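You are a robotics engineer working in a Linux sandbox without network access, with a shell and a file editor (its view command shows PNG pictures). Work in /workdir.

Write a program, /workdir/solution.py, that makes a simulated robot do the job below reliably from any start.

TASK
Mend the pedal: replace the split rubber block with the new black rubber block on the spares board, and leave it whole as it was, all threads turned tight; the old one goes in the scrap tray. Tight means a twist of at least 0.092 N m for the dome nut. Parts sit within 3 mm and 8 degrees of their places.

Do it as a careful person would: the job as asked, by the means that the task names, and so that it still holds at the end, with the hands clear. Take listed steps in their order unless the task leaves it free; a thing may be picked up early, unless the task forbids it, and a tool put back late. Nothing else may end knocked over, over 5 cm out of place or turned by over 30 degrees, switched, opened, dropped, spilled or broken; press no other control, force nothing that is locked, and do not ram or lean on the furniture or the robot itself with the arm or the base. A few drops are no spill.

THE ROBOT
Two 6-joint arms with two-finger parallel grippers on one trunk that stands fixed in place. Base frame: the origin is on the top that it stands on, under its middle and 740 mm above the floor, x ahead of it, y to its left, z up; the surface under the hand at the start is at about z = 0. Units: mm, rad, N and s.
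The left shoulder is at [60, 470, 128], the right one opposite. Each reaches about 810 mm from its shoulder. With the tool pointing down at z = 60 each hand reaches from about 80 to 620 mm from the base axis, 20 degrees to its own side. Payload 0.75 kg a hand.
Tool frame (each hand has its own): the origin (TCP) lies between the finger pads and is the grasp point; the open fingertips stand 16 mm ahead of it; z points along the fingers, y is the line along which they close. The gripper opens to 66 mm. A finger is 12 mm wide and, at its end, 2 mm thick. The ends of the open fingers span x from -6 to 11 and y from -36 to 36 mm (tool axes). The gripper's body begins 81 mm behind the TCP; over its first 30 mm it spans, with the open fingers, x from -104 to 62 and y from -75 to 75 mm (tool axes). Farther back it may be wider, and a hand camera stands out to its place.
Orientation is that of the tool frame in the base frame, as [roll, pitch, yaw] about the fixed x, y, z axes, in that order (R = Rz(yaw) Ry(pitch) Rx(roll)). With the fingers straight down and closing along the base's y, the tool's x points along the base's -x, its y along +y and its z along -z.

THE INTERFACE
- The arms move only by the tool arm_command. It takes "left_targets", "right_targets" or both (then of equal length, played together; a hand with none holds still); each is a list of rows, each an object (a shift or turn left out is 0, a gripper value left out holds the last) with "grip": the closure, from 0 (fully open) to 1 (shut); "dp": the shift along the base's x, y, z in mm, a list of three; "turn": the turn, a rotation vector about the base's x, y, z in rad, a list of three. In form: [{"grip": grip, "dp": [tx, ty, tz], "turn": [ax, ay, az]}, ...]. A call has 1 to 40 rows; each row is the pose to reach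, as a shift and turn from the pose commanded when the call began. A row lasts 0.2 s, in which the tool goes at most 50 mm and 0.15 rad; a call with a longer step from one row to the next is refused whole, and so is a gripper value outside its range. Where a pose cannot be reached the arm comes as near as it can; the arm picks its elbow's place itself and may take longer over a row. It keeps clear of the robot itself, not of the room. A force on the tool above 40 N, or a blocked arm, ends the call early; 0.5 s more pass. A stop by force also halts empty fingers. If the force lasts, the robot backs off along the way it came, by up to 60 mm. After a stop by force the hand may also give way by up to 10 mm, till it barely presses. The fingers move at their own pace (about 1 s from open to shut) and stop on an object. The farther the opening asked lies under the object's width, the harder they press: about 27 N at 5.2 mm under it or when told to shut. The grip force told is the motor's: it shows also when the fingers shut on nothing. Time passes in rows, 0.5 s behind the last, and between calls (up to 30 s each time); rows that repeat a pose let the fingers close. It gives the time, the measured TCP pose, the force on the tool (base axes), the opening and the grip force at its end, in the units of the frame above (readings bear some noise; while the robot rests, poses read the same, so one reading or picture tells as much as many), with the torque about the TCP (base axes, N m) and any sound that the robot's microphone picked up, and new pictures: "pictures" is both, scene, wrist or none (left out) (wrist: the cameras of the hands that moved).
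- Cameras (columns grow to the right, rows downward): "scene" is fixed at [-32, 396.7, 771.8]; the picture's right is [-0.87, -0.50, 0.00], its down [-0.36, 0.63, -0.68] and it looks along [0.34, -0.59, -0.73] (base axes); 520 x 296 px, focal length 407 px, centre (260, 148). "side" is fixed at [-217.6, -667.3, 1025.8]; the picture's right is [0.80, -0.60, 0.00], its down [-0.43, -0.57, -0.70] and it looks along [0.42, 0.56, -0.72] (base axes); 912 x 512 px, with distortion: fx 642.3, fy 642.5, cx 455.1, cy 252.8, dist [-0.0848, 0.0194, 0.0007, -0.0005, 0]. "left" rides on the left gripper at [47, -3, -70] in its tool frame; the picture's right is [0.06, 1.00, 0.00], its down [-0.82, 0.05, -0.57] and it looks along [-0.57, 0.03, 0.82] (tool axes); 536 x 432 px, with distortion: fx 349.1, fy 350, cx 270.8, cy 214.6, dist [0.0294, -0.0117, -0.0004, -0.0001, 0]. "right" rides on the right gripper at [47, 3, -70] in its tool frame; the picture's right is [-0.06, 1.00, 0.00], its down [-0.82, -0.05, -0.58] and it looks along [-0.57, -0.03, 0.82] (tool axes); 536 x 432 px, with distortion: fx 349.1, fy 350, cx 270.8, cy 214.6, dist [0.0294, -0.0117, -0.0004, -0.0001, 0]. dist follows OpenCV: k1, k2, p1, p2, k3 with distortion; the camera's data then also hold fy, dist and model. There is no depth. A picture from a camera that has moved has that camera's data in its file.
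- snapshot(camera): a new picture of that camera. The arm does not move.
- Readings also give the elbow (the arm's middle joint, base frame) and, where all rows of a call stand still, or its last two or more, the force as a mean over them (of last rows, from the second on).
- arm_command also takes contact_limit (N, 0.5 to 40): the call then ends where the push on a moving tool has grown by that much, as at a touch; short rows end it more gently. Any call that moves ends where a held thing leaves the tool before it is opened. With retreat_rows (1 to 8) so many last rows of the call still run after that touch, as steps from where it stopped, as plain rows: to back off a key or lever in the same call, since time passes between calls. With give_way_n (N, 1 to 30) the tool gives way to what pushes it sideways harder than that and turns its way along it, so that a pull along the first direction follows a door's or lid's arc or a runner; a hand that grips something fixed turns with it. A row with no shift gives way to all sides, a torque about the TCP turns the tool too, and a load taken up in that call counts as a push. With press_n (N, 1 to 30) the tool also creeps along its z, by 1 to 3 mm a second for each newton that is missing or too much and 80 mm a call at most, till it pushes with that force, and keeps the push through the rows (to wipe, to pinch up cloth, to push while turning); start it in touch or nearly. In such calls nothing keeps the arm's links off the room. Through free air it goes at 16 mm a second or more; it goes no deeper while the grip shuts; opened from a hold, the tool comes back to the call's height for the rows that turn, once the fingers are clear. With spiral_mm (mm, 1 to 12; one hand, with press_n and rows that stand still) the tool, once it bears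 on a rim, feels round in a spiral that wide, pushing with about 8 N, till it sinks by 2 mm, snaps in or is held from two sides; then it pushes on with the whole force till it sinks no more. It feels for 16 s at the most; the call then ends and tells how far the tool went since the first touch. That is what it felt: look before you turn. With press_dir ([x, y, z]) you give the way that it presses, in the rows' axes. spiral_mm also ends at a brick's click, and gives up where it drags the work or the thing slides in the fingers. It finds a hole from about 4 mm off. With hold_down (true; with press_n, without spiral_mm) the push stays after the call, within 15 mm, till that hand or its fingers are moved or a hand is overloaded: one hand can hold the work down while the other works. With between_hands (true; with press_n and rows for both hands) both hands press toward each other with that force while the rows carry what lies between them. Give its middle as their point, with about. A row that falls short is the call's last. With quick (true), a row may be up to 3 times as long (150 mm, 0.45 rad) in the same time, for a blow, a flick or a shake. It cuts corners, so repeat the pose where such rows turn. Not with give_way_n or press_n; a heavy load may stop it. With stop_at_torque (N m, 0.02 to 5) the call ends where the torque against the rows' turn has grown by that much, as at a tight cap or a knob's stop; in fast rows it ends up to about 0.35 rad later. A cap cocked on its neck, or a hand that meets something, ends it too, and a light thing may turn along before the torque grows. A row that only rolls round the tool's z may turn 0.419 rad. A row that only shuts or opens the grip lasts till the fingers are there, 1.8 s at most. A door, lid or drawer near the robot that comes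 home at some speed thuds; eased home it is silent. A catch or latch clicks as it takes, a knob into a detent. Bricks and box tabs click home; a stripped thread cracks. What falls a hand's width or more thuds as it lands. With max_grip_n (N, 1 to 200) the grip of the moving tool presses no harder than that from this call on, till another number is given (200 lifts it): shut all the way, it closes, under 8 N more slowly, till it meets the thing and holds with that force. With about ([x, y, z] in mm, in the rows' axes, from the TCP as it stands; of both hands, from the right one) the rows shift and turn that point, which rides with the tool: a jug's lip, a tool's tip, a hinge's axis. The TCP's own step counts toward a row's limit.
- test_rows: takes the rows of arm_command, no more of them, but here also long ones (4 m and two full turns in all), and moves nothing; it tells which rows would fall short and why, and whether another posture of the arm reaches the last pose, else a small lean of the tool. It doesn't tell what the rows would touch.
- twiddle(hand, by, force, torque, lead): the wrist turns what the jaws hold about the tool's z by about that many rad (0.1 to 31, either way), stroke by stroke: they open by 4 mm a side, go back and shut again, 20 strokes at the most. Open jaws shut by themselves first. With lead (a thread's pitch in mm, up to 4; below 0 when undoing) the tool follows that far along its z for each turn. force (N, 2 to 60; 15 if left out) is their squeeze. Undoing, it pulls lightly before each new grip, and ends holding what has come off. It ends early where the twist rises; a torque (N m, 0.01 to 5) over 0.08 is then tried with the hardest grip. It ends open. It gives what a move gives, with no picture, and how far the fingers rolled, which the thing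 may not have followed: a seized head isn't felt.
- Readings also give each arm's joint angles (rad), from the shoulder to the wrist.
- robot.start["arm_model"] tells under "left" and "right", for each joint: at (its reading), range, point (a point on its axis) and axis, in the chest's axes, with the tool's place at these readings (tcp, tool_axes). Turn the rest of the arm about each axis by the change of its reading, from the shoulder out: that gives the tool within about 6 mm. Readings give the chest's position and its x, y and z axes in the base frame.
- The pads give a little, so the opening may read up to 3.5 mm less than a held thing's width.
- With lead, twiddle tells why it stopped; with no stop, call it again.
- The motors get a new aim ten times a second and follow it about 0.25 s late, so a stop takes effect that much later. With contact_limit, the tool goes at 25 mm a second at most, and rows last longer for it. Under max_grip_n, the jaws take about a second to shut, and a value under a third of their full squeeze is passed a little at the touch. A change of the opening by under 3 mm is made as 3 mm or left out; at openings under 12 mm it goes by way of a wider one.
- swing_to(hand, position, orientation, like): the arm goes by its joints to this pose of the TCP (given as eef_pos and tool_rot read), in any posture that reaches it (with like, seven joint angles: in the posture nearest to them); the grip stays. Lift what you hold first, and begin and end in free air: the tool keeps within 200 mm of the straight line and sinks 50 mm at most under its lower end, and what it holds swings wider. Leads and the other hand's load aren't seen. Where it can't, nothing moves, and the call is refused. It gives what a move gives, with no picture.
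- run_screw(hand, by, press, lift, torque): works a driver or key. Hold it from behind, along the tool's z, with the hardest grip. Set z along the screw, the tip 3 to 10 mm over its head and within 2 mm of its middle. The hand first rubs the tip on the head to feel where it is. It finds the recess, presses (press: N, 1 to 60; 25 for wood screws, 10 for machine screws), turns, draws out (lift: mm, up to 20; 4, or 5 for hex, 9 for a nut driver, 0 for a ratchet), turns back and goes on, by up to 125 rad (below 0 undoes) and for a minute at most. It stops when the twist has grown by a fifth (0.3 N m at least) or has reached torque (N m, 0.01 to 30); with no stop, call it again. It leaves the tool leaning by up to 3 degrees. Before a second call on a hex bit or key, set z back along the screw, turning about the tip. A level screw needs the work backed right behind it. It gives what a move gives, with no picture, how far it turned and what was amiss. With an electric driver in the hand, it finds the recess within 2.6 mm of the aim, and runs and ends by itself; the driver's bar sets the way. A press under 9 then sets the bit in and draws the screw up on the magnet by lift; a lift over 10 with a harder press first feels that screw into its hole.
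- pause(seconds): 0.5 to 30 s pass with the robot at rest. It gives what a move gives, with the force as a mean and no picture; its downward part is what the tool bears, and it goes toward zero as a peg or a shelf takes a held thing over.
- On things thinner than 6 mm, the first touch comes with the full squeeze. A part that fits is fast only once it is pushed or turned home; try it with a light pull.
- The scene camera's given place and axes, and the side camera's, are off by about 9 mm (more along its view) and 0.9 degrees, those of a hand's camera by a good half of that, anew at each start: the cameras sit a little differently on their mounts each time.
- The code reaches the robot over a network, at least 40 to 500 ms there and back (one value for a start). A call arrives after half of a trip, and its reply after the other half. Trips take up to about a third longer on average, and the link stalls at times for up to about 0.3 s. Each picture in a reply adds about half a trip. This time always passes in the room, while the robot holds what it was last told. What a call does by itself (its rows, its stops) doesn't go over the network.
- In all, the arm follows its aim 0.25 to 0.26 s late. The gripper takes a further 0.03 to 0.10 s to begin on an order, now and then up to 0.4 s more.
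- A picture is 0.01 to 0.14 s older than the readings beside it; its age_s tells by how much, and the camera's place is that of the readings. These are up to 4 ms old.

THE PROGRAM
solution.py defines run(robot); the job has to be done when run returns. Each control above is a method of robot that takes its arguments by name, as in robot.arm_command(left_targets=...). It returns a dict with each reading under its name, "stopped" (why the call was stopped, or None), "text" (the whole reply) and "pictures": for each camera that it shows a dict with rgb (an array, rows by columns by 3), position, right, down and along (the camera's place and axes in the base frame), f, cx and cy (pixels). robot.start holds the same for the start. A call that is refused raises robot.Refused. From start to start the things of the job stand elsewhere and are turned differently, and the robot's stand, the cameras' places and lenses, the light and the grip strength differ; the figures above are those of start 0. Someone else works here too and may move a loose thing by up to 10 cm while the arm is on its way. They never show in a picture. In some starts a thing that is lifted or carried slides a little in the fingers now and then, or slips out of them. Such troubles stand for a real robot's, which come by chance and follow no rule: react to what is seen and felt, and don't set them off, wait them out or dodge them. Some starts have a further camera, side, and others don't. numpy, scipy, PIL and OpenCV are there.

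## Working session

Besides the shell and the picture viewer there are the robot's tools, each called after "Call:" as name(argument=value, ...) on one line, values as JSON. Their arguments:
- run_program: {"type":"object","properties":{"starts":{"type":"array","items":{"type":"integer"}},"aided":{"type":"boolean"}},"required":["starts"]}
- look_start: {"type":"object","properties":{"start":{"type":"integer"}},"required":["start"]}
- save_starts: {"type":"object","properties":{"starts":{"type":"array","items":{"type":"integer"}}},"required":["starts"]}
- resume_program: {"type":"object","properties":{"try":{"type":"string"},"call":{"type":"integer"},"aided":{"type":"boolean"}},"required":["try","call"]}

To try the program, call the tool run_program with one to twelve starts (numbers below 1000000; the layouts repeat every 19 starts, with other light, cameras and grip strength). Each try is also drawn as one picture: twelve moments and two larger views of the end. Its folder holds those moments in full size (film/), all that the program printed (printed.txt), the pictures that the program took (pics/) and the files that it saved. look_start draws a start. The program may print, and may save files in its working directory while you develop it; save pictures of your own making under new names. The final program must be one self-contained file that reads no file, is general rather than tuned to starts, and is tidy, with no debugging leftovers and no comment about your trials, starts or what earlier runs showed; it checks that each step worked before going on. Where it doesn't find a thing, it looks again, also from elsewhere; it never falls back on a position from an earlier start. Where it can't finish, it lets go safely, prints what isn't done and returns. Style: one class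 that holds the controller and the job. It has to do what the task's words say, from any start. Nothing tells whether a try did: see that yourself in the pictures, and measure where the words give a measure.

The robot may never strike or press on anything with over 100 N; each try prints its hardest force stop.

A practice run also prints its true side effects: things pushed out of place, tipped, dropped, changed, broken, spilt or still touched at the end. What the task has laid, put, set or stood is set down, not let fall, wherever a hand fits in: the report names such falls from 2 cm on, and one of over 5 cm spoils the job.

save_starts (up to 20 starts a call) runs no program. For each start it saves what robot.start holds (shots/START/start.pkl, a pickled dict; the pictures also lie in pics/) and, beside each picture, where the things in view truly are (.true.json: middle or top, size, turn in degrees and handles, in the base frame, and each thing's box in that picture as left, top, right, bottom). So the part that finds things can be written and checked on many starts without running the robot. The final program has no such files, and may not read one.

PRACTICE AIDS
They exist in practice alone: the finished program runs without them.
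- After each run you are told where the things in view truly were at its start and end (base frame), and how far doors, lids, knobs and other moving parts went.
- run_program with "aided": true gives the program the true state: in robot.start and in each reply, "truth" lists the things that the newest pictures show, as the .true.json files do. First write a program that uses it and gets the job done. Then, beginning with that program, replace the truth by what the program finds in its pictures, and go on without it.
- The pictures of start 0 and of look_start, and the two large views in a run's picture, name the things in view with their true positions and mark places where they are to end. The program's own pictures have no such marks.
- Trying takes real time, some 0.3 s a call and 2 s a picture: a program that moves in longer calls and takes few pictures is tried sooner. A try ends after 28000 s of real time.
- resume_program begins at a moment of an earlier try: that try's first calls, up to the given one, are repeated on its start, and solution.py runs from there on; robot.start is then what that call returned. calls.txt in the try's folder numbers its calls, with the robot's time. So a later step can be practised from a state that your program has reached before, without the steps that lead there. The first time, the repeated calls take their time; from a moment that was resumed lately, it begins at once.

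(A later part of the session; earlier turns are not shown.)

```bash
cd /workdir && cat my/core.py
```

```text
import itertools
from types import SimpleNamespace as Record

import cv2
import numpy as np
from numpy.linalg import inv, norm
from scipy.ndimage import gaussian_filter1d
from scipy.optimize import least_squares
from scipy.spatial import ConvexHull
from scipy.spatial.transform import Rotation

# ---------------------------------------------------------------- poses (4 x 4; mm, rad)

X, Y, Z = np.eye(3)
PI = np.pi


def turn(vector):
    return cv2.Rodrigues(np.asarray(vector, float))[0]


def rotvec(R):
    return Rotation.from_matrix(R).as_rotvec()


def frame(p=(0, 0, 0), R=np.eye(3)):
    T = np.eye(4)
    T[:3, :3], T[:3, 3] = R, p
    return T


def flat(x=0, y=0, z=0, yaw=0):
    return frame((x, y, z), turn(Z * yaw))


def spun(axis, angle):
    return frame(R=turn(axis * angle))


def carry(T, points):
    return np.asarray(points, float) @ T[:3, :3].T + T[:3, 3]


def twist(x):
    return frame(x[:3], turn(x[3:]))


def untwist(T):
    return np.r_[T[:3, 3], rotvec(T[:3, :3])]


def gap(A, B):
    """Shift and turn, in base axes, that take pose B to pose A."""
    return np.r_[A[:3, 3] - B[:3, 3], rotvec(A[:3, :3] @ B[:3, :3].T)]


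def yaw_of(T):
    return np.arctan2(T[1, 0], T[0, 0])


def wrap(angle, period=2 * PI):
    return (angle + period / 2) % period - period / 2


def facing(T, like):
    """A pose, or the one turned half round on the spot, whichever is more like another."""
    return T if like is None or T[:3, 0] @ like[:3, 0] >= 0 else frame(T[:3, 3], turn(Z * PI) @ T[:3, :3])


def between(A, B, share):
    step = gap(B, A) * share
    return frame(A[:3, 3] + step[:3], turn(step[3:]) @ A[:3, :3])


def pointing_down(p, yaw=0., lean=0.):
    """A tool pose with the fingers down, turned by yaw and leant about the closing line."""
    return frame(p, turn(Z * yaw) @ np.diag([-1., 1, -1]) @ turn(Y * lean))


# ---------------------------------------------------------------- the arm

SHOULDER = np.array([60., 470, 128])
MIRROR = {'left': np.array([-1, 1, 1, -1, 1, -1.]), 'right': np.ones(6)}
UPPER_ARM, FOREARM, HAND, LONGEST = np.array([59.7, 0, 300]), 300., 199.7, 594.
LOWEST = np.array([-2.9, -1.7, .36, -2.9, .25, -2.95])
HIGHEST = np.array([2.9, 1.17, 3., 2.9, 2.12, 2.95])
DEAD_BAND = np.array([.003, .016, .006, .003, .004, .004])


def forward(shoulder, q):
    T = frame(shoulder)
    shifts = (0 * Z, 0 * Z, UPPER_ARM, FOREARM * Z, 0 * Z, 0 * Z)
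    for axis, shift, angle in zip((Z, Y, Y, Z, Y, Z), shifts, q):
        T = T @ frame(shift, turn(axis * angle))
    return T @ frame(HAND * Z)


def backward(shoulder, T, roll=0.):
    """Joint angles for a tool pose (elbow up, last joint nearest to roll), or None."""
    wrist = T[:3, 3] - HAND * T[:3, 2] - shoulder
    upper, span = norm(UPPER_ARM), norm(wrist)
    bend = (span ** 2 - upper ** 2 - FOREARM ** 2) / (2 * upper * FOREARM)
    if abs(bend) >= 1:
        return None
    bend, crank = np.arccos(bend), np.arctan2(UPPER_ARM[0], UPPER_ARM[2])
    waist = np.arctan2(wrist[1], wrist[0])
    lift = (np.arctan2(norm(wrist[:2]), wrist[2]) - crank
            - np.arctan2(FOREARM * np.sin(bend), upper + FOREARM * np.cos(bend)))
    R = (turn(Z * waist) @ turn(Y * (lift + bend + crank))).T @ T[:3, :3]
    return np.array([waist, lift, bend + crank, np.arctan2(R[1, 2], R[0, 2]),
                     np.arccos(np.clip(R[2, 2], -1, 1)),
                     roll + wrap(np.arctan2(R[2, 1], -R[2, 0]) - roll)])


def reach_for(shoulder, T, roll=0., most=1.2):
    """Joint angles for a tool pose; at arm's length the tool leans as much as it has to."""
    out = T[:3, 3] - shoulder
    axis = np.cross(out, Z) / norm(out[:2])
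    for lean in np.arange(0, most + .001, .004):
        R = turn(axis * lean) @ T[:3, :3]
        if norm(out - HAND * R[:, 2]) < LONGEST:
            return backward(shoulder, frame(T[:3, 3], R), roll)
    return None


# ---------------------------------------------------------------- shapes: lists of convex solids

def solid(points, tone='any', creases=True, cut=None):
    """The hull of the points. Its tone says how its outline stands out in a picture.

    cut: a height at which it is only cut off, and has no edges.
    """
    points = np.asarray(points, float)
    hull = ConvexHull(points)
    planes = hull.equations
    edges = [(np.delete(corners, k), (planes[i], planes[j]))
             for i, (corners, beside) in enumerate(zip(hull.simplices, hull.neighbors))
             for k, j in enumerate(beside) if j > i and planes[i, :3] @ planes[j, :3] < .9999]
    edges = [edge for edge in edges if (points[edge[0], 2] != cut).any()]
    ends, faces = (np.array(column) for column in zip(*edges))
    sharp = ((faces[:, 0, :3] * faces[:, 1, :3]).sum(1) < .9) & creases
    return Record(points=points, ends=ends, faces=faces, sharp=sharp, tone=tone,
                  planes=np.unique(planes.round(5), axis=0))


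def placed(T, shape):
    back = inv(T)
    return [Record(points=carry(T, s.points), ends=s.ends, faces=s.faces @ back, sharp=s.sharp,
                   tone=s.tone, planes=s.planes @ back) for s in shape]


def apart(shape, other):
    """A lower bound of the distance between two shapes."""
    def beyond(a, b):
        return (b.points @ a.planes[:, :3].T + a.planes[:, 3]).min(0).max()
    return min((max(beyond(a, b), beyond(b, a)) for a in shape for b in other), default=np.inf)


def box(length, width, z0, z1, x=0., y=0.):
    return [(x + a * length / 2, y + b * width / 2, z)
            for a in (-1, 1) for b in (-1, 1) for z in (z0, z1)]


def lathe(rings, sides=16):
    angles = (np.arange(sides) + .5) * 2 * PI / sides
    return [(r * np.cos(a), r * np.sin(a), z) for r, z in rings for a in angles]


TIP = 16.2
FINGER = np.array([(8.47, -.05, TIP), (8.47, 1.52, TIP), (-1.51, -.05, TIP), (-1.51, 1.52, TIP),
                   (14.49, 2.98, -14), (14.49, 14.94, -14), (-12.38, 2.98, -14), (-12.38, 14.94, -14)])
FINGER_END = [[solid(FINGER * (1, side, 1), 'dark', False, -14)] for side in (-1, 1)]
FINGER_WHOLE = [[solid(np.vstack([FINGER[:4], FINGER[:4] + 2.2 * (FINGER[4:] - FINGER[:4])])
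                       * (1, side, 1))] for side in (-1, 1)]


def fingers(width, halves=FINGER_WHOLE):
    return placed(flat(y=-width / 2), halves[0]) + placed(flat(y=width / 2), halves[1])


HAND_BODY = [solid(box(166, 64, -150, -81, x=-21) + box(68, 150, -115, -81)), solid(box(46, 46, -81, -60, x=50)),
             solid(box(56, 130, -81, -50)), solid(box(90, 90, -240, -140))]
POLE = [solid(lathe([(56, 0), (56, 85)], 8)), solid(lathe([(32, 85), (32, 900)], 8))]
TABLE = [solid(box(3000, 3000, -300, 0))]

# The pedal's frame stands on the table under its middle, with x along the row of rods.
RODS, BLOCK_SEAT, PLATE_SEAT, NUT_SEAT, NUT_FREE, ROD_TOP = 34., 88., 121., 124., 130.2, 134.
FAR_EDGE = 520.
HOLDER = [solid(box(128.8, 98.8, 0, 35), 'blue')]
FRAME = [solid(box(100, 32, 35, ROD_TOP))]
SPINDLE = [solid(lathe([(7.6, 124.4), (3.9, 134)]))]
ROD_PAIR = [solid(lathe([(3, 55), (3, ROD_TOP - .8), (2.3, ROD_TOP)]) + X * x, cut=55) for x in (RODS, -RODS)]
BLOCK = [solid(box(23.5, 23.5, -33, 33), 'dark', False)]
SPLIT_BLOCK = [solid(box(23.5, 23.5, -33, 33), 'grey', False)]
PLATE = [solid(points, 'grey') for points in (box(93.4, 26.4, 0, 3.4), box(35.7, 1.4, 0, 10.7, y=-13.8),
                                              box(35.7, 1.4, 0, 10.7, y=13.8))]
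NUT = placed(spun(Z, PI / 6), [solid(lathe([(6.95, 0), (6.95, 10.5)], 6), 'copper'),
                               solid(lathe([(5.6, 10.5), (3.05, 15.5)]), 'copper', False)])
TRAY = [solid(box(150, 120, 0, 30), 'red')]
BOARD = [solid(box(180, 140, 0, 12))]
LEAFLET = [solid(box(193, 440, 0, 1, x=96.5) + box(2, 440, 264, 265, x=96.5))]


# ---------------------------------------------------------------- fitting shapes to pictures

def make_view(picture):
    """A picture without distortion, with its camera."""
    rgb, f = picture['rgb'], picture['f']
    K = np.array([[f, 0, picture['cx']], [0, f, picture['cy']], [0, 0, 1]])
    if 'dist' in picture:
        lens = K.copy()
        lens[1, 1] = picture['fy']
        maps = cv2.initUndistortRectifyMap(lens, np.asarray(picture['dist'], float), None, K,
                                           rgb.shape[1::-1], cv2.CV_32FC1)
        rgb = cv2.remap(rgb, *maps, cv2.INTER_CUBIC, borderMode=cv2.BORDER_REPLICATE)
    axes = np.array([picture['right'], picture['down'], picture['along']]).T
    return Record(rgb=rgb, f=f, centre=K[:2, 2] - .5, size=np.array(rgb.shape[1::-1]),
                  camera=frame(picture['position'], Rotation.from_matrix(axes).as_matrix()))


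def pixels(view, P):
    return P[..., :2] / np.maximum(P[..., 2:], 1e-3) * view.f + view.centre


def hidden(P, shape, margin=0.):
    """Which points (camera frame) lie behind a solid of the shape."""
    behind = np.zeros(len(P), bool)
    for s in shape:
        slope = P @ s.planes[:, :3].T
        slope[np.abs(slope) < 1e-9] = 1e-9
        t = (margin - .03 - s.planes[:, 3]) / slope
        behind |= np.where(slope < 0, t, 0).max(1) < np.minimum(np.where(slope > 0, t, 1).min(1), 1)
    return behind


def outline(view, shape, cover=(), step=4.):
    """Points along the visible edges of a shape (camera frame), with their outward normals."""
    rows = []
    for k, s in enumerate(shape):
        front = s.faces[:, :, 3] > 0
        rim = front[:, 0] != front[:, 1]
        A, B = s.points[s.ends[:, 0]], s.points[s.ends[:, 1]]
        use = (rim | (front.all(1) & s.sharp)) & (A[:, 2] > 8) & (B[:, 2] > 8)
        A, B, rim = A[use], B[use], rim[use]
        along = pixels(view, B) - pixels(view, A)
        length = norm(along, axis=1) + 1e-9
        count = np.clip(np.round(length / step), 1, 200).astype(int)
        edge = np.repeat(np.arange(len(count)), count)
        t = (np.arange(count.sum()) - np.repeat(np.cumsum(count) - count, count) + .5) / count[edge]
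        P = A[edge] + t[:, None] * (B - A)[edge]
        N = (along[:, ::-1] * (1, -1) / length[:, None])[edge]
        N *= np.sign((N * (pixels(view, P) - pixels(view, s.points.mean(0)))).sum(1))[:, None]
        rows.append(np.c_[P, N, (length / count / step)[edge], rim[edge], np.full(len(edge), k)])
    rows = np.vstack(rows)
    uv = pixels(view, rows[:, :3])
    rows = rows[((uv > 3) & (uv < view.size - 4)).all(1)]
    rows = rows[~hidden(rows[:, :3], shape) & ~hidden(rows[:, :3], cover, .8)]
    part = rows[:, 7].astype(int)
    tone = np.where(rows[:, 6] > 0, np.array([s.tone for s in shape])[part], 'any')
    return Record(P=rows[:, :3], uv=pixels(view, rows[:, :3]), N=rows[:, 3:5], weight=rows[:, 5],
                  part=part, tone=tone)


def edges_across(view, line, reach):
    """Offsets and strengths (0 to 1) of the picture's edges across each point of an outline."""
    step = max(.5, reach / 20)
    offsets = np.arange(-reach, reach + step / 2, step)
    profile, rgb = 0, view.rgb.astype(np.float32)
    for aside in (-1.5, 0, 1.5):
        at = (line.uv + aside * line.N[:, ::-1] * (1, -1))[:, None] + offsets[:, None] * line.N[:, None]
        profile = profile + cv2.remap(rgb, at.astype(np.float32), None, cv2.INTER_LINEAR,
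                                      borderMode=cv2.BORDER_REPLICATE) / 3
    blur = max(.7 / step, .8)
    slope = gaussian_filter1d(profile, blur, axis=1, order=1, mode='nearest') * blur * 2.5
    level = gaussian_filter1d(profile, 3 * blur, axis=1, mode='nearest')
    copper = np.maximum(slope / (level + 12) @ (-1, 0, 1), 0)
    slope /= level.mean(2, keepdims=True) + 30
    r = norm(slope, axis=2) / 1.7
    r[line.tone == 'copper'] = copper[line.tone == 'copper']
    for tone, colour in (('blue', (1, 0, -1)), ('dark', (1 / 3, 1 / 3, 1 / 3))):
        r[line.tone == tone] = np.maximum(slope[line.tone == tone] @ colour, 0)
    before, r, after = r[:, :-2], r[:, 1:-1], r[:, 2:]
    fine = np.clip(.5 * (before - after) / np.minimum(before - 2 * r + after, -1e-9), -1, 1)
    return offsets[1:-1] + fine * step, ((r >= before) & (r > after)) * r ** 2 / (r ** 2 + .12 ** 2)


def fit(view, shape, pose, spread, cover=(), reaches=(10, 6, 3, 3), expected=None):
    """Moves a shape from pose till its edges lie on those of the picture.

    spread: how far (3 shifts, 3 turns, in the shape's own axes) it may be from the expected pose.
    """
    to_camera = inv(view.camera)
    T, T0 = to_camera @ pose, to_camera @ (pose if expected is None else expected)
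    cover = placed(to_camera, cover)
    prior = np.diag(1 / np.asarray(spread, float) ** 2)
    for reach in reaches:
        line = outline(view, placed(T, shape), cover)
        if len(line.P) < 6:
            return Record(pose=pose, score=0., length=0., info=np.zeros((6, 6)))
        offsets, strength = edges_across(view, line, reach + 2)
        M = carry(inv(T), line.P)
        for sigma in np.geomspace(reach * .6, max(reach * .2, .6), 6):
            P = carry(T, M)
            off = offsets - ((pixels(view, P) - line.uv) * line.N).sum(1)[:, None]
            pull = strength * np.exp(-.5 * (off / sigma) ** 2)
            total = pull.sum(1)
            weight = line.weight * total / (total + .3) / (2 * sigma) ** 2
            G = np.c_[line.N, -(line.N * P[:, :2]).sum(1) / P[:, 2]] * (view.f / P[:, 2:]) @ T[:3, :3]
            J = np.c_[G, np.cross(M, G)]
            info = J.T @ (J * weight[:, None])
            drive = J.T @ (weight * (pull * off).sum(1) / (total + 1e-9)) - prior @ untwist(inv(T0) @ T)
            T = T @ twist(np.linalg.solve(info + prior, drive))
    hits = (strength * np.exp(-.5 * off ** 2)).max(1)
    return Record(pose=view.camera @ T, score=hits @ line.weight / line.weight.sum(),
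                  length=line.weight.sum(), info=info)


# ---------------------------------------------------------------- finding things by their colour

def painted(view, shape):
    """The pixels that a shape covers."""
    image = np.zeros(view.rgb.shape[:2], np.uint8)
    to_camera = inv(view.camera)
    for s in shape:
        P = carry(to_camera, s.points)
        P = P[P[:, 2] > 5]
        if len(P) > 2:
            corners = np.round(np.clip(pixels(view, P), -3e4, 3e4) * 8).astype(np.int32)
            cv2.fillConvexPoly(image, cv2.convexHull(corners), 1, shift=3)
    return image > 0


def grown(mask, by):
    return cv2.dilate(mask.astype(np.uint8), np.ones((2 * by + 1,) * 2, np.uint8)) > 0


def ground(view, uv, height):
    """Where a pixel's ray comes down to a height."""
    ray = view.camera[:3, :3] @ np.r_[(uv - view.centre) / view.f, 1]
    return view.camera[:3, 3] + ray * (height - view.camera[2, 3]) / min(ray[2], -.1)


def colours(view):
    """Masks of the colours that tell the things apart, measured against the table's wood."""
    level = np.log(cv2.GaussianBlur(view.rgb, (0, 0), 1) + np.float32(8))
    red, yellow = level[..., 0] - level[..., 1], level[..., 1] - level[..., 2]
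    light = level.mean(2)
    usual = np.array([.27, .34, 4.8])
    samples = np.stack([red, yellow, light], -1)[::6, ::6].reshape(-1, 3)
    for radius in (.18, .13, .1):
        near = samples[(norm(samples[:, :2] - usual[:2], axis=1) < radius) & (samples[:, 2] > 3.9)]
        if len(near) > 300:
            usual = np.median(near, axis=0)
    red, yellow, light = red - usual[0], yellow - usual[1], light - usual[2]
    blue, scarlet = (red + yellow < -.56) & (yellow < -.28), (red - 1.2 * yellow > .42) & (yellow < -.06)
    return {'wood': (np.hypot(red, yellow) < .14) & (light > -.7),
            'blue': blue & (light > -1),
            'red': scarlet & (light > -1),
            'any blue': blue,
            'any red': scarlet | (red > .45) & (yellow < .05),
            'dark': light < np.where(yellow < -.2, -.55, -.75),
            'grey': (red + yellow < -.22) | (yellow < -.15) & (red < .2),
            'copper': ~grown(~grown((red > .1) & (yellow > -.1) & (light > -1.5) & ~scarlet, 2), 2),
            'white': (np.hypot(red + .18, yellow + .24) < .11) & (light > -.1)}


def filled(view, shape, cover):
    """The share of a shape's uncovered pixels that have its colour."""
    part = painted(view, shape) & ~painted(view, cover)
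    return (part & colours(view)[shape[0].tone]).sum() / (part.sum() + 1)


def patches(view, tone, cover):
    """The uncovered pixels, those with a tone, and those of the plain tops that things may stand on."""
    masks = colours(view)
    clear = ~grown(painted(view, [s for s in cover if s.tone not in ('blue', 'red')]), 3)
    own, plain = masks[tone], masks['wood']
    for base in (s for s in cover if s.tone in ('blue', 'red')):
        top = painted(view, [Record(points=base.points[base.points[:, 2] > base.points[:, 2].mean()])])
        clear &= ~grown(painted(view, [base]), 3) | ~grown(~top, 3)
        bare = top & masks['any ' + base.tone]
        own, plain = own & ~bare, plain | bare
    return Record(tone=tone, clear=clear, own=own & clear, plain=plain)


def slide(view, masks, shape, T, rounds):
    """Slides a shape over the table onto the patch of its colour, and rates how well it fills it."""
    body = np.vstack([s.points for s in shape if s.tone == masks.tone])
    middle = body.mean(0)
    window = middle + (body - middle) * 1.25 + np.sign(body - middle) * 4

    def shown(*parts):
        return painted(view, [Record(points=carry(T, points)) for points in parts])

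    def centre(patch):
        m = cv2.moments(patch.view(np.uint8), True)
        return ground(view, np.array([m['m10'], m['m01']]) / m['m00'], carry(T, middle)[2])

    for left in range(rounds, -1, -1):
        seen = masks.clear & ~shown(*(s.points for s in shape if s.tone != masks.tone))
        expected, around = shown(body) & seen, shown(window) & seen
        patch = around & masks.own
        if not expected.any() or not patch.any():
            return Record(pose=T, overlap=0., share=0.)
        if left:
            T = frame((centre(patch) - centre(expected)) * (1, 1, 0)) @ T
    ring = around & ~expected
    alone = min(1, 4 * (ring & masks.plain).sum() / (ring.sum() + 1))
    return Record(pose=T, overlap=alone * (expected & patch).sum() / (expected | patch).sum(),
                  share=expected.sum() / area_of(view, carry(T, body)))


def area_of(view, points):
    uv = pixels(view, carry(inv(view.camera), points))
    return cv2.contourArea(cv2.convexHull(uv.astype(np.float32))) + 1


def on_table(spot):
    """Whether a spot is on the part of the table where the work lies, away from the arms' feet."""
    x, y = spot[0], abs(spot[1])
    return -100 < x < FAR_EDGE and y < 480 and np.hypot(x - SHOULDER[0], y - SHOULDER[1]) > 150


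def match(view, shape, rests, cover):
    """Poses on the table in which a shape fills a patch of its first solid's colour, the best first.

    rests: the ways in which it may stand, as poses over the origin.
    """
    masks, found = patches(view, shape[0].tone, cover), []
    _, _, stats, centres = cv2.connectedComponentsWithStats(grown(masks.own, 1).view(np.uint8))
    for k, rest in itertools.product(np.argsort(-stats[1:, 4])[:12] + 1, rests):
        points = carry(rest, shape[0].points)
        spot = ground(view, centres[k], points[:, 2].mean()) * (1, 1, 0)
        if on_table(spot) and .15 < stats[k, 4] / area_of(view, points + spot) < 3:
            best = max((slide(view, masks, shape, flat(*spot, yaw) @ rest, 2) for yaw in np.arange(0, PI, PI / 8)),
                       key=lambda m: m.overlap)
            for step in (PI / 16, PI / 32):
                T = best.pose
                best = max((slide(view, masks, shape, frame(T[:3, 3], turn(Z * a) @ T[:3, :3]), 2)
                            for a in (-step, 0, step)), key=lambda m: m.overlap)
            found.append(best)
    least = .3 if masks.tone == 'copper' else .5
    return sorted((m for m in found if m.share > .3 and m.overlap > least), key=lambda m: -m.overlap)


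# ---------------------------------------------------------------- a plan of the table

CELL = 4.
CELLS = np.stack(np.meshgrid(np.arange(40, 640, CELL), np.arange(-440, 480, CELL), [0.], indexing='ij'),
                 -1)[:, :, 0]


def cell_of(points):
    cells = np.clip(((points - CELLS[0, 0]) / CELL).round().astype(int), 0, np.array(CELLS.shape) - 1)
    return cells[..., 0], cells[..., 1]


def table_plan(views, covers):
    """For each cell of the table, the share of the pictures that show there wood, paper and an edge."""
    counts = np.zeros((4,) + CELLS.shape[:2], np.float32)
    for view, cover in zip(views, covers):
        masks, clear = colours(view), ~grown(painted(view, cover), 4)
        light = np.log(cv2.GaussianBlur(view.rgb, (0, 0), 1).mean(2) + 8)
        edges = grown(np.abs(light - cv2.GaussianBlur(light, (0, 0), 3)) > .06, 2)
        P = carry(inv(view.camera), CELLS)
        near = (P[..., 2] > 0) & (norm(P, axis=2) < 640)
        uv = pixels(view, P).astype(np.float32)
        for count, mask in zip(counts, (masks['wood'], masks['white'], edges, clear)):
            count += near * cv2.remap((mask & clear).view(np.uint8), uv, None, cv2.INTER_NEAREST)
    wood, paper, edges = counts[:3] / np.maximum(counts[3], 1)
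    return Record(wood=wood, paper=paper, edges=edges)


def leaflet_on(plan):
    """The pose of the standing leaflet: the foot line of the largest patch of paper."""
    paper = (plan.paper > .4) & (plan.wood < .25)
    paper = cv2.morphologyEx(paper.view(np.uint8), cv2.MORPH_OPEN, np.ones((2, 2), np.uint8))
    count, labels, stats, _ = cv2.connectedComponentsWithStats(grown(paper, 2).view(np.uint8))
    if count < 2 or stats[1:, 4].max() * CELL ** 2 < 15000:
        return None
    points = CELLS[(labels == 1 + np.argmax(stats[1:, 4])) & (paper > 0)]

    def depth(yaw):
        behind = points @ turn(Z * yaw)[:, 0]
        return behind.mean() - np.percentile(behind, 3)

    T = spun(Z, min(np.arange(-.5, .5, .02), key=depth))
    points = carry(inv(T), points)
    foot = np.percentile(points[:, 0], 2)
    return T @ flat(foot, np.percentile(points[points[:, 0] < foot + 40, 1], (1, 99)).mean())


def board_on(plan):
    """The pose of the spares board: a rectangle of edges round plain wood."""
    edges = plan.edges * (cv2.blur(plan.wood, (5, 5)) > .6)
    around = np.mgrid[-32:33, -32:33].transpose(1, 2, 0) * CELL
    best = .25, None
    for yaw in np.arange(0, PI, PI / 60):
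        out = (np.abs(around @ turn(Z * yaw)[:2, :2]) - (90, 70)).max(2)
        rim, inside = (np.float32(m / m.sum()) for m in (np.abs(out) < 5, out < -12))
        score = (cv2.filter2D(edges, -1, rim - inside, borderType=cv2.BORDER_CONSTANT)
                 * cv2.filter2D(plan.wood, -1, inside, borderType=cv2.BORDER_CONSTANT))
        if score.max() > best[0]:
            best = score.max(), flat(*CELLS.reshape(-1, 3)[np.argmax(score)], yaw)
    return best[1]
```

```bash
cd /workdir && sed -n 1,520p my/job.py
```

```text
from core import *

# ---------------------------------------------------------------- the job

USUAL_ERRORS = np.array([.03, .02, .02, .04, .03, .03, 4, 4, 4, .008, .008, .008])
SIGHT = np.array([-.4, 0, .917])
HEX, PITCH = PI / 3, 1.
TIGHT = .15  # N m as read at the wrist: the 0.092 that is asked for, plus the reading's noise and friction

# How a part is held, in its own frame: the fingers close along y, on a width of `across`, and their tips
# pass the point at height `pinch` by `depth`. Its foot lies at height `foot`. `twins` are the turns that make
# no difference to it, `sides` the further ones by which a grasp may differ.
NUT_HOLD = Record(across=12, opening=22, pinch=6., depth=3., foot=0., sides=[flat()],
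                  twins=[spun(Z, k * HEX) for k in range(6)])
PLATE_HOLD = Record(across=29, opening=44, pinch=6.5, depth=3.5, foot=0., sides=[flat(), spun(Z, PI)],
                    twins=[flat()])
BLOCK_HOLD = Record(across=24, opening=40, pinch=18., depth=10., foot=-33., sides=[flat()],
                    twins=[spun(Z, k * PI / 2) @ spun(X, end) for k in range(4) for end in (0, PI)])

# The ways in which things may rest on a level top.
NUT_RESTS = [flat(), flat(z=6) @ spun(Y, PI / 2) @ flat(z=-7, yaw=PI / 2)]
BLOCK_RESTS = [flat(z=33), flat(z=12) @ spun(Y, PI / 2)]


def sighting(view, found, shift, angle):
    """A fit as a measurement in its camera's frame, no surer than that shift and angle."""
    spread = inv(found.info + np.eye(6) * 1e-4) + np.diag([shift ** 2] * 3 + [angle ** 2] * 3)
    return Record(view=view, back=inv(found.pose) @ view.camera, weight=np.linalg.cholesky(inv(spread)).T)


class PedalJob:
    def __init__(self, robot):
        self.robot, self.reading = robot, robot.start
        self.arms = []
        for name, side in (('left', 1), ('right', -1)):
            arm = Record(name=name, side=side, shoulder=SHOULDER * (1, side, 1),
                         offsets=np.zeros(6), play=np.zeros(6), load=None, finger_fits=[])
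            read = self.motors(arm)[1]
            arm.aim = self.motors(arm)[0]
            arm.mount = arm.stated_mount = inv(read) @ make_view(robot.start['pictures'][name]).camera
            self.arms.append(arm)
        self.views, self.pedal_fits, self.pedal = [], [], flat()
        self.things = []
        self.holder = self.add('holder', HOLDER + SPINDLE + ROD_PAIR, flat())
        self.plate = self.add('end plate', PLATE, flat(z=PLATE_SEAT), PLATE_HOLD)
        self.nuts = [self.add(name, NUT, flat(x, 0, NUT_SEAT, PI / 2), NUT_HOLD, NUT_RESTS)
                     for name, x in (('first dome nut', RODS), ('second dome nut', -RODS))]
        self.old, self.kept = (self.add(name, SPLIT_BLOCK, flat(x, z=BLOCK_SEAT), BLOCK_HOLD, BLOCK_RESTS)
                               for name, x in (('split block', RODS), ('sound block', -RODS)))
        self.new = self.add('new block', BLOCK, None, BLOCK_HOLD, BLOCK_RESTS)
        self.new.seat = self.old.seat
        for nut in self.nuts:
            nut.seat = flat(nut.pose[0, 3], z=NUT_FREE)
        self.tray = self.add('scrap tray', TRAY)
        self.leaflet, self.board = self.add('leaflet', LEAFLET), self.add('spares board', BOARD)
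        self.pedal_found, self.free, self.tries = False, None, 0

    def note(self, *words):
        pass

    # ------------------------------------------------------------ what is where

    def add(self, name, shape, seat=None, hold=None, rests=(flat(),)):
        """A thing is `on` the 'table', the 'pedal' or an arm, which its pose is relative to, or not yet found.

        seat: its pose on the pedal, if it begins there. It isn't `sure` when it has to be looked for.
        """
        self.things.append(Record(name=name, shape=shape, hold=hold, rests=rests, seat=seat, pose=seat,
                                  on=None if seat is None else 'pedal', sure=seat is not None))
        return self.things[-1]

    def holder_of(self, thing):
        return next((arm for arm in self.arms if arm.load is thing), None)

    def where(self, thing):
        if thing.on == 'arm':
            return self.tool(self.holder_of(thing)) @ thing.pose
        return self.pedal @ thing.pose if thing.on == 'pedal' else thing.pose

    def pedal_shape(self, *without):
        return [s for t in self.things if t.on == 'pedal' and not any(t is w for w in without)
                for s in placed(t.pose, t.shape)]

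    def scene(self, *without):
        places = ('table', 'pedal') if self.pedal_found else ('table',)
        return POLE + [s for t in self.things if t.on in places and not any(t is w for w in without)
                       for s in placed(self.where(t), t.shape)]

    def hand(self, arm, width=None):
        """The hand with what it holds, in the tool's frame."""
        load = placed(arm.load.pose, arm.load.shape) if arm.load else []
        return fingers(self.width(arm) if width is None else width) + HAND_BODY + load

    # ------------------------------------------------------------ readings

    def motors(self, arm):
        """The joint angles and the tool's pose as the motors read them."""
        R = Rotation.from_euler('xyz', self.reading[arm.name + '_tool_rot']).as_matrix()
        return (np.delete(self.reading[arm.name + '_joint angles'], 2) * MIRROR[arm.name],
                frame(self.reading[arm.name + '_eef_pos'], R))

    def tool(self, arm, motors=None, offsets=None):
        """Where the tool truly is, as far as the calibration tells."""
        q, read = motors or self.motors(arm)
        offsets = arm.offsets if offsets is None else offsets
        return forward(arm.shoulder, q + offsets) @ inv(forward(arm.shoulder, q)) @ read

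    def joints(self, arm):
        q = self.motors(arm)[0] + arm.offsets
        exact = backward(arm.shoulder, self.tool(arm), q[5])
        return q if exact is None else exact

    def width(self, arm):
        return self.reading[arm.name + '_width']

    def look(self, arm):
        view = make_view(self.robot.snapshot(camera=arm.name)['pictures'][arm.name])
        view.arm, view.motors, view.width = arm, self.motors(arm), self.width(arm)
        view.camera = self.tool(arm) @ arm.mount
        return view

    def fingers_in(self, view):
        return placed(view.camera @ inv(view.arm.mount), fingers(view.width))

    # ------------------------------------------------------------ motion

    def reset(self, arm, q):
        """Swings to a posture, after which the commanded pose is known exactly."""
        T = forward(arm.shoulder, q)
        self.reading = self.robot.swing_to(
            hand=arm.name, position=T[:3, 3].tolist(), like=np.insert(q * MIRROR[arm.name], 2, 0).tolist(),
            orientation=Rotation.from_matrix(T[:3, :3]).as_euler('xyz').tolist())
        arm.aim, arm.play = q, np.zeros(6)

    def follow(self, arm, path, width=None, until=None, **options):
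        """Plays joint angles row by row, taking up the dead band of each joint that turns back.

        Tells whether it got to the end. A stop is an error unless its reason holds the words `until`.
        """
        q, aim, play, aims = self.joints(arm), arm.aim, arm.play, []
        for goal in path:
            pushed = np.clip(play + (goal - q) / .002, -1, 1) * (np.abs(goal - q) > 1e-7)
            aim = np.clip(aim + goal - q + DEAD_BAND * (pushed - play), LOWEST - (0, 0, .06, 0, 0, 0), HIGHEST)
            q, play = goal, pushed
            aims.append(aim)
        arm.play = play
        grip = {} if width is None else {'grip': 1 - width / 66}
        for first in range(0, len(aims), 40):
            start = forward(arm.shoulder, arm.aim)
            steps = [gap(forward(arm.shoulder, aim), start) for aim in aims[first:first + 40]]
            rows = [dict(dp=step[:3].tolist(), turn=step[3:].tolist(), **grip) for step in steps]
            self.reading = self.robot.arm_command(**{arm.name + '_targets': rows}, **options)
            arm.aim = aims[first + len(steps) - 1]
            stopped = self.reading['stopped']
            if stopped and 'the measured one' in stopped:
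                arm.aim, arm.play = self.motors(arm)[0], np.zeros(6)
            if stopped and (until is None or until not in stopped):
                raise RuntimeError(f'the {arm.name} arm was stopped: {stopped}')
            if stopped:
                return False
            if 'out of reach' in self.reading['text']:
                raise RuntimeError(f'the {arm.name} arm fell short')
        return True

    def swing(self, arm, q, goal):
        """Rows from one posture to another, joint by joint."""
        poses = [forward(arm.shoulder, step) for step in np.linspace(q, goal, 5)]
        speed = 4 * np.max([norm(gap(A, B).reshape(2, 3), axis=1) for A, B in zip(poses, poses[1:])], axis=0)
        return list(np.linspace(q, goal, int(max(speed[0] / 22, speed[1] / .1)) + 2)[1:])

    def reach(self, arm, pose, roll=0.):
        q = reach_for(arm.shoulder, pose, roll)
        if q is None:
            raise RuntimeError(f'a place is out of reach of the {arm.name} arm')
        return q

    def line(self, arm, q, pose, step=20.):
        """Rows that take the tool straight from a posture to a pose."""
        start, path = forward(arm.shoulder, q), [q]
        far = norm(gap(pose, start).reshape(2, 3), axis=1)
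        for share in np.linspace(0, 1, int(max(far[0] / step, far[1] / .08)) + 2)[1:]:
            path.append(self.reach(arm, between(start, pose, share), path[-1][5]))
        return path[1:]

    def posture(self, arm, pose, lean=0.):
        """The joint angles for a pose, if the arm gets there without leaning by more than that."""
        q = reach_for(arm.shoulder, pose, most=lean)
        return q if q is not None and self.allowed(arm, q, .05) else None

    def allowed(self, arm, q, margin=0.):
        return (LOWEST + margin < q - arm.offsets).all() and (q - arm.offsets < HIGHEST - margin).all()

    def room(self, arm, path, *without, width=None):
        """The least distance of the hand from the table and the things on it, over some postures."""
        hand, scene = self.hand(arm, width), self.scene(*without) + TABLE
        return min(apart(placed(forward(arm.shoulder, q), hand), scene) for q in path)

    def route(self, arm, goal):
        """The lowest way to a posture that keeps clear of everything, or None."""
        def raised(q, level):
            T = forward(arm.shoulder, q)
            return self.line(arm, q, flat(z=level - T[2, 3]) @ T) if level > T[2, 3] else [q]

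        q, best = self.joints(arm), (8, None)
        for detour, level in itertools.product((False, True), range(130, 350, 30)):
            up, down = raised(q, level), raised(goal, level)[::-1] + [goal]
            stops = [up[-1]] + [np.r_[self.home(arm)[:5], roll] for roll in (q[5], goal[5]) if detour] + down[:1]
            across = [row for a, b in zip(stops, stops[1:]) for row in self.swing(arm, a, b)]
            room = min(25, self.room(arm, up[-1:] + across))
            if room > best[0] + 1 and all(self.allowed(arm, row) for row in up[1:] + down):
                best = room, up + up[-1:] + across + down
            if best[0] >= 24:
                break
        return best[1]

    def travel(self, arm, goal, width=None):
        path = self.route(arm, goal)
        if path is None:
            raise RuntimeError(f'the {arm.name} hand has no free way')
        self.follow(arm, path, width)

    def go(self, arm, pose, width=None, step=20., near=.8, tries=4):
        """Goes straight to a pose, and makes up for falling short."""
        for tried in range(1, tries + 3):
            path = self.line(arm, self.joints(arm), pose, step)
            self.follow(arm, path, width)
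            off = gap(forward(arm.shoulder, path[-1]), self.tool(arm))
            self.note('go', off * (1, 1, 1, 57, 57, 57), 'lag', ((arm.aim - self.motors(arm)[0]) * 1e3).round())
            if norm(off[:3]) < near and norm(off[3:]) < near / 60 or tried >= tries and norm(off[:3]) < 3.5:
                break

    def roll(self, q, to, step=.4):
        """Rows that only turn the last joint."""
        return list(np.linspace(q, np.r_[q[:5], to], int(abs(to - q[5]) / step) + 2))

    def grip(self, arm, width, **options):
        self.follow(arm, [self.joints(arm)], width, **options)

    def home(self, arm):
        return backward(arm.shoulder, pointing_down((290, 400 * arm.side, 300), -.3 * arm.side))

    def viewpoints(self, arm, target, distances, room=25):
        """Postures in which the hand's camera has a point in view, ahead of the fingers."""
        for yaw, lean, tilt, distance in itertools.product(np.arange(-PI, PI, PI / 6), (.45, .2, -.1, -.4, -.7),
                                                           (0, -.3, .3), distances):
            R = (pointing_down(target, yaw, lean) @ spun(X, tilt))[:3, :3]
            q = self.posture(arm, frame(target - R @ (arm.mount[:3, 3] + distance * SIGHT), R))
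            if q is not None and self.room(arm, [q]) > room:
                yield q

    # ------------------------------------------------------------ calibration

    def fit_fingers(self, view):
        """Finds the fingers in a picture, which tells how the camera sits on its hand."""
        arm, shape = view.arm, fingers(view.width, FINGER_END)
        expected, spread = view.camera @ inv(arm.stated_mount), (5, 5, 7, .01, .01, .01)
        starts = [view.camera @ inv(arm.mount)]
        if not arm.finger_fits:
            starts += [expected @ flat(x, y, z) for x in (-5, 5) for y in (-5, 5) for z in (-7, 7)]
        best = max((fit(view, shape, T, spread, reaches=(24, 12, 6, 3, 3), expected=expected) for T in starts),
                   key=lambda f: f.score)
        if best.score > .65:
            arm.finger_fits.append(sighting(view, best, .15, .001))
            self.calibrate()

    def calibrate(self):
        """Joint offsets and camera mounts that best explain all fits of the fingers and the pedal."""
        def unpack(x):
            return {arm.name: (part[:6], arm.stated_mount @ twist(part[6:]))
                    for arm, part in zip(self.arms, x[:24].reshape(2, 12))}

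        def misfits(x):
            errors, pedal = unpack(x), flat(x[24], x[25], 0, x[26])
            rows = [x[:24] / np.tile(USUAL_ERRORS, 2)]
            for arm in self.arms:
                tool = inv(errors[arm.name][1])
                rows += [s.weight @ untwist(s.back @ tool) for s in arm.finger_fits]
            for s in self.pedal_fits:
                offsets, mount = errors[s.view.arm.name]
                camera = self.tool(s.view.arm, s.view.motors, offsets) @ mount
                rows.append(s.weight @ untwist(s.back @ inv(camera) @ pedal))
            return np.concatenate(rows)

        start = [np.r_[arm.offsets, untwist(inv(arm.stated_mount) @ arm.mount)] for arm in self.arms]
        start = np.r_[start[0], start[1], self.pedal[:2, 3], yaw_of(self.pedal)]
        scale = np.r_[USUAL_ERRORS, USUAL_ERRORS, 10, 10, .03]
        result = least_squares(lambda step: misfits(start + step * scale), np.zeros(27), loss='soft_l1',
                               f_scale=2., max_nfev=25, ftol=1e-4)
        x = start + result.x * scale
        for arm in self.arms:
            arm.offsets, arm.mount = unpack(x)[arm.name]
        self.pedal = flat(x[24], x[25], 0, x[26])
        for view in self.views:
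            view.camera = self.tool(view.arm, view.motors) @ view.arm.mount
        return norm(result.fun[len(result.fun) - 6 * len(self.pedal_fits):].reshape(-1, 6), axis=1)

    def fit_pedal(self, view):
        """The pedal's pose as one picture shows it, or None."""
        shape, cover = self.pedal_shape(), self.fingers_in(view)
        starts = [self.pedal] + [facing(m.pose, self.pedal) for m in match(view, shape, [flat()], cover)[:2]]
        fits = [fit(view, shape, T, (30, 30, 20, .06, .06, .15), cover, (20, 12, 6, 3, 3)) for T in starts]
        masks = patches(view, 'blue', cover)
        fits = [f for f in fits if f.score > .45 and slide(view, masks, shape, f.pose, 0).overlap > .55]
        return max(fits, key=lambda f: f.score, default=None)

    def learn_arm(self, arm):
        """Looks at the pedal from many sides, and so learns the arm's errors."""
        choice = sorted(self.viewpoints(arm, carry(self.pedal, (0, 0, 80)), (210, 265, 320), 40),
                        key=lambda q: forward(arm.shoulder, q)[2, 2])
        choice = np.array(choice[:max(25, sum(forward(arm.shoulder, q)[2, 2] < -.87 for q in choice))])
        weights, chosen, misfits = (1, 1, 1, 1.5, 1.5, .4), [], None
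        far = -norm((choice - self.joints(arm)) * weights, axis=1)
        for _ in range(8):
            chosen.append(choice[np.argmax(far)])
            far = np.min([norm((choice - q) * weights, axis=1) for q in chosen], axis=0)
        for q in chosen[:1] + sorted(chosen[1:], key=lambda q: q[5]):
            if self.route(arm, q) is None:
                continue
            self.travel(arm, q)
            view = self.look(arm)
            self.views.append(view)
            found = self.fit_pedal(view)
            self.note('cal', arm.name, found and (round(found.score, 2), gap(found.pose, self.pedal) * (1, 1, 1, 57, 57, 57)))
            if found:
                self.pedal_fits.append(sighting(view, found, .35, .002))
                misfits = self.calibrate()
        self.travel(arm, self.home(arm))
        self.note('misfits', misfits, arm.offsets * 1e3)
        if sum(s.view.arm is arm for s in self.pedal_fits) < 3 or np.percentile(misfits, 80) > 10:
            raise RuntimeError(f'the {arm.name} hand\'s pictures of the pedal do not agree')

    # ------------------------------------------------------------ finding things

    def survey(self):
        """Pictures of the table from above."""
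        views = []
        for arm in self.arms:
            self.use(arm)
            self.travel(arm, self.home(arm))
            for bearing, radius, width in ((.6, 270, 22), (.95, 300, 66), (1.4, 280, 66), (1.15, 430, 66)):
                yaw = -arm.side * bearing
                pose = pointing_down(arm.shoulder + turn(Z * yaw) @ (radius, 0, 180), yaw, .2)
                goal = self.reach(arm, pose)
                self.follow(arm, self.swing(arm, self.joints(arm), goal) + [goal] * 2, None if arm.load else width)
                views.append(self.look(arm))
        return views

    def candidates(self, views, shape, rests, cover):
        """Where a thing may be, going by all these pictures; the likeliest first."""
        found = [m for view in views for m in match(view, shape, rests, self.fingers_in(view) + cover)]
        ranked = []
        while found:
            spots = np.array([m.pose[:2, 3] for m in found])
            near = norm(spots[:, None] - spots, axis=2) < 55
            worth = np.array([m.overlap ** 2 * min(m.share, .8) for m in found])
            group = near[np.argmax(near @ worth)]
            ranked.append(found[np.argmax(worth * group)].pose)
            found = [m for m, taken in zip(found, group) if not taken]
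        return ranked

    def map_table(self):
        """Finds the leaflet, the board and the free parts of the table."""
        plan = table_plan(self.views, [self.fingers_in(view) + self.scene(self.leaflet, self.board)
                                       for view in self.views])
        for thing, pose in ((self.leaflet, leaflet_on(plan)), (self.board, board_on(plan))):
            thing.pose, thing.on = pose, None if pose is None else 'table'
        self.free = cv2.distanceTransform(np.pad((plan.wood > .7) & (plan.edges < .4), 1).view(np.uint8),
                                          cv2.DIST_L2, 5)[1:-1, 1:-1] * CELL

    def locate_pedal(self, views):
        found = self.candidates(views, self.pedal_shape(), [flat()], POLE)
        if not found:
            raise RuntimeError('the pedal is not to be seen')
        self.pedal, self.pedal_found = facing(found[0], self.pedal), True

    def get_ready(self):
        self.views, self.pedal_fits = [], []
        for arm in self.arms:
            self.reset(arm, self.home(arm))
        self.views = self.survey()
        for view in sorted(self.views, key=lambda view: -view.width):
            self.fit_fingers(view)
        self.locate_pedal(self.views)
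        self.map_table()
        for arm in self.arms:
            self.use(arm)
            self.learn_arm(arm)
        self.map_table()
        self.find_split_block()
        self.holder.sure = True

    def see_pedal(self, view, *without):
        """Follows the pedal in a picture from near by."""
        cover = self.fingers_in(view) + self.load_in(view)
        found = fit(view, self.pedal_shape(*without), self.pedal, (8, 8, 2, .01, .01, .04), cover, (12, 6, 3, 3),
                    flat(*self.pedal[:2, 3], 0, yaw_of(self.pedal)))
        self.note('pedal', round(found.score, 2), int(found.length), gap(found.pose @ flat(z=125), self.pedal @ flat(z=125)) * (1, 1, 1, 57, 57, 57))
        if found.length > 30:
            if found.score < .33:
                raise RuntimeError('the pedal is not where it was')
            self.pedal = found.pose

    def load_in(self, view):
        load = view.arm.load
        return placed(view.camera @ inv(view.arm.mount) @ load.pose, load.shape) if load else []

    def find_split_block(self):
        """Turns the pedal's frame so that its x points to the paler, perished block."""
        paler = []
        for view in self.views:
            light = np.log(view.rgb.mean(2) + 8)
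            ends = [light[painted(view, placed(self.where(block), [solid(box(12, 12, -25, 15))]))
                          & ~painted(view, self.fingers_in(view) + self.scene(block, self.holder))]
                    for block in (self.old, self.kept)]
            if min(map(len, ends)) > 60:
                paler.append(np.median(ends[0]) - np.median(ends[1]))
        self.note('paler', np.array(paler))
        if not paler or abs(np.median(paler)) < .2:
            raise RuntimeError('neither block looks split')
        if np.median(paler) < 0:
            self.pedal = self.pedal @ spun(Z, PI)
        self.kept.shape = BLOCK

    def support(self, point, thing):
        """The height of the top that a thing at this point stands on."""
        for below, height in ((self.holder, 35), (self.tray, 4), (self.board, 12)):
            if below.on and below is not thing and thing is not self.tray:
                if (placed(self.where(below), below.shape)[0].planes @ np.r_[point[:2], 3, 1] < 0).all():
                    return height
        return 0

    def screens(self, thing):
        """What may hide a loose thing, or be taken for it."""
        return self.scene(thing, self.board) + placed(self.pedal, FRAME)

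    def fit_thing(self, view, thing, pose):
        """A thing's pose near a given one, with a score that is 0 if it doesn't look like being there."""
        level, hand = frame(pose[:3, 3]), self.fingers_in(view) + self.load_in(view)
        if thing.on == 'pedal':
            spread, reaches, cover = (1, 1, 4, .02, .02, .15), (8, 4, 3), self.scene(thing)
        else:
            spread, reaches = (8, 8, 1, .005, .005, .15), (20, 12, 6, 3, 3)
            cover = [s for s in self.screens(thing) if s.tone != 'red']
        found = fit(view, placed(inv(level) @ pose, thing.shape), level, spread, hand + cover, reaches)
        pose = found.pose @ inv(level) @ pose
        fill = filled(view, placed(pose, thing.shape), hand)
        self.note('fit', thing.name, round(found.score, 2), int(found.length), round(fill, 2), gap(found.pose, level) * (1, 1, 1, 57, 57, 57), pose[2, 2].round(1))
        coloured = thing.on == 'pedal' or fill > (.2 if thing is self.plate else .35)
        return Record(pose=pose, score=found.score * (found.length > 18 and coloured))

    def track(self, view, thing, poses=None, least=None):
        """Follows a thing in a picture from near by, or from the best of some poses; tells whether it is there."""
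        fits = [self.fit_thing(view, thing, pose) for pose in ([self.where(thing)] if poses is None else poses)]
        found = max(fits, key=lambda f: f.score, default=Record(score=0))
        if found.score < (least or (.24 if thing.shape is NUT else .34)):
            return False
        if thing.on != 'pedal':
            thing.pose = found.pose
        elif thing.shape is NUT:
            thing.pose = flat(*thing.pose[:3, 3], yaw_of(inv(self.pedal) @ found.pose))
        else:
            thing.pose = inv(self.pedal) @ found.pose
        return True

    def examine(self, view, nut):
        """Makes out in a close picture how a loose nut stands or lies, and tells whether it is there."""
        middle = carry(nut.pose, Z * 7)
        foot = flat(*middle[:2], self.support(middle, nut))
        return self.track(view, nut, [foot @ spun(Z, yaw) @ rest for rest, period in zip(nut.rests, (HEX, 2 * PI))
                                      for yaw in np.arange(0, period - .01, PI / 9)], .3)

    def see(self, view, thing):
        if thing.on == 'pedal':
            self.see_pedal(view)
        elif not self.track(view, thing):
            raise RuntimeError(f'the {thing.name} is not where it was')

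    def look_at(self, point, distance, which=0):
        """A picture of a point from one of the handiest viewpoints, if need be from farther off."""
        arms = sorted(self.arms, key=lambda arm: (arm.load is not None, norm(point - arm.shoulder)))
        for farther, arm in itertools.product((1, 1.5, 2.2), arms):
            choice = sorted(self.viewpoints(arm, point, np.array([1, 1.22]) * distance * farther, 20),
                            key=lambda q: 8 * forward(arm.shoulder, q)[2, 2] + .3 * abs(q[5]))
            if choice:
                self.use(arm)
                self.travel(arm, choice[which % len(choice)], None if arm.load else 66)
                return self.look(arm)
        raise RuntimeError('no hand gets a view')

    def find_pedal(self):
        for which in range(3):
            if which == 2:
                self.locate_pedal(self.survey())
            found = self.fit_pedal(self.look_at(carry(self.pedal, Z * 80), 265, 5 * which))
            if found:
                self.pedal, self.holder.sure = flat(*found.pose[:2, 3], 0, yaw_of(found.pose)), True
                return
        raise RuntimeError('the pedal is not to be seen')

    def inspect(self, thing, point):
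        """Looks closely for a thing round a point of the table, and tells whether it is there."""
        view = self.look_at(point, 195, self.tries)
        before, last = (thing.on, thing.pose), self.where(thing)
        poses = [last] if thing.on == 'table' else []
        for m in match(view, thing.shape, thing.rests, self.fingers_in(view) + self.load_in(view) + self.screens(thing)):
            ray = view.camera[:3, 3] - m.pose[:3, 3]
            raised = [(height, frame(ray / ray[2] * height) @ m.pose) for height in (35, 12, 4, 0)]
            poses.append(facing(next((T for height, T in raised if self.support(T[:3, 3], thing) == height), m.pose), last))
            self.note('match', round(m.overlap, 2), round(m.share, 2), poses[-1][:3, 3], m.pose[2, 2].round(1))
        thing.on, poses = 'table', [pose for pose in poses if norm(pose[:2, 3] - point[:2]) < 130]
        if thing.shape is NUT:
            found = self.track(view, thing, poses, .15) and self.examine(
                self.look_at(thing.pose[:3, 3], 135, self.tries), thing)
        else:
            found = self.track(view, thing, poses, thing.hold and .44 - .02 * self.tries)
        if not found:
            thing.on, thing.pose = before
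        return found

    def guesses(self, thing):
```

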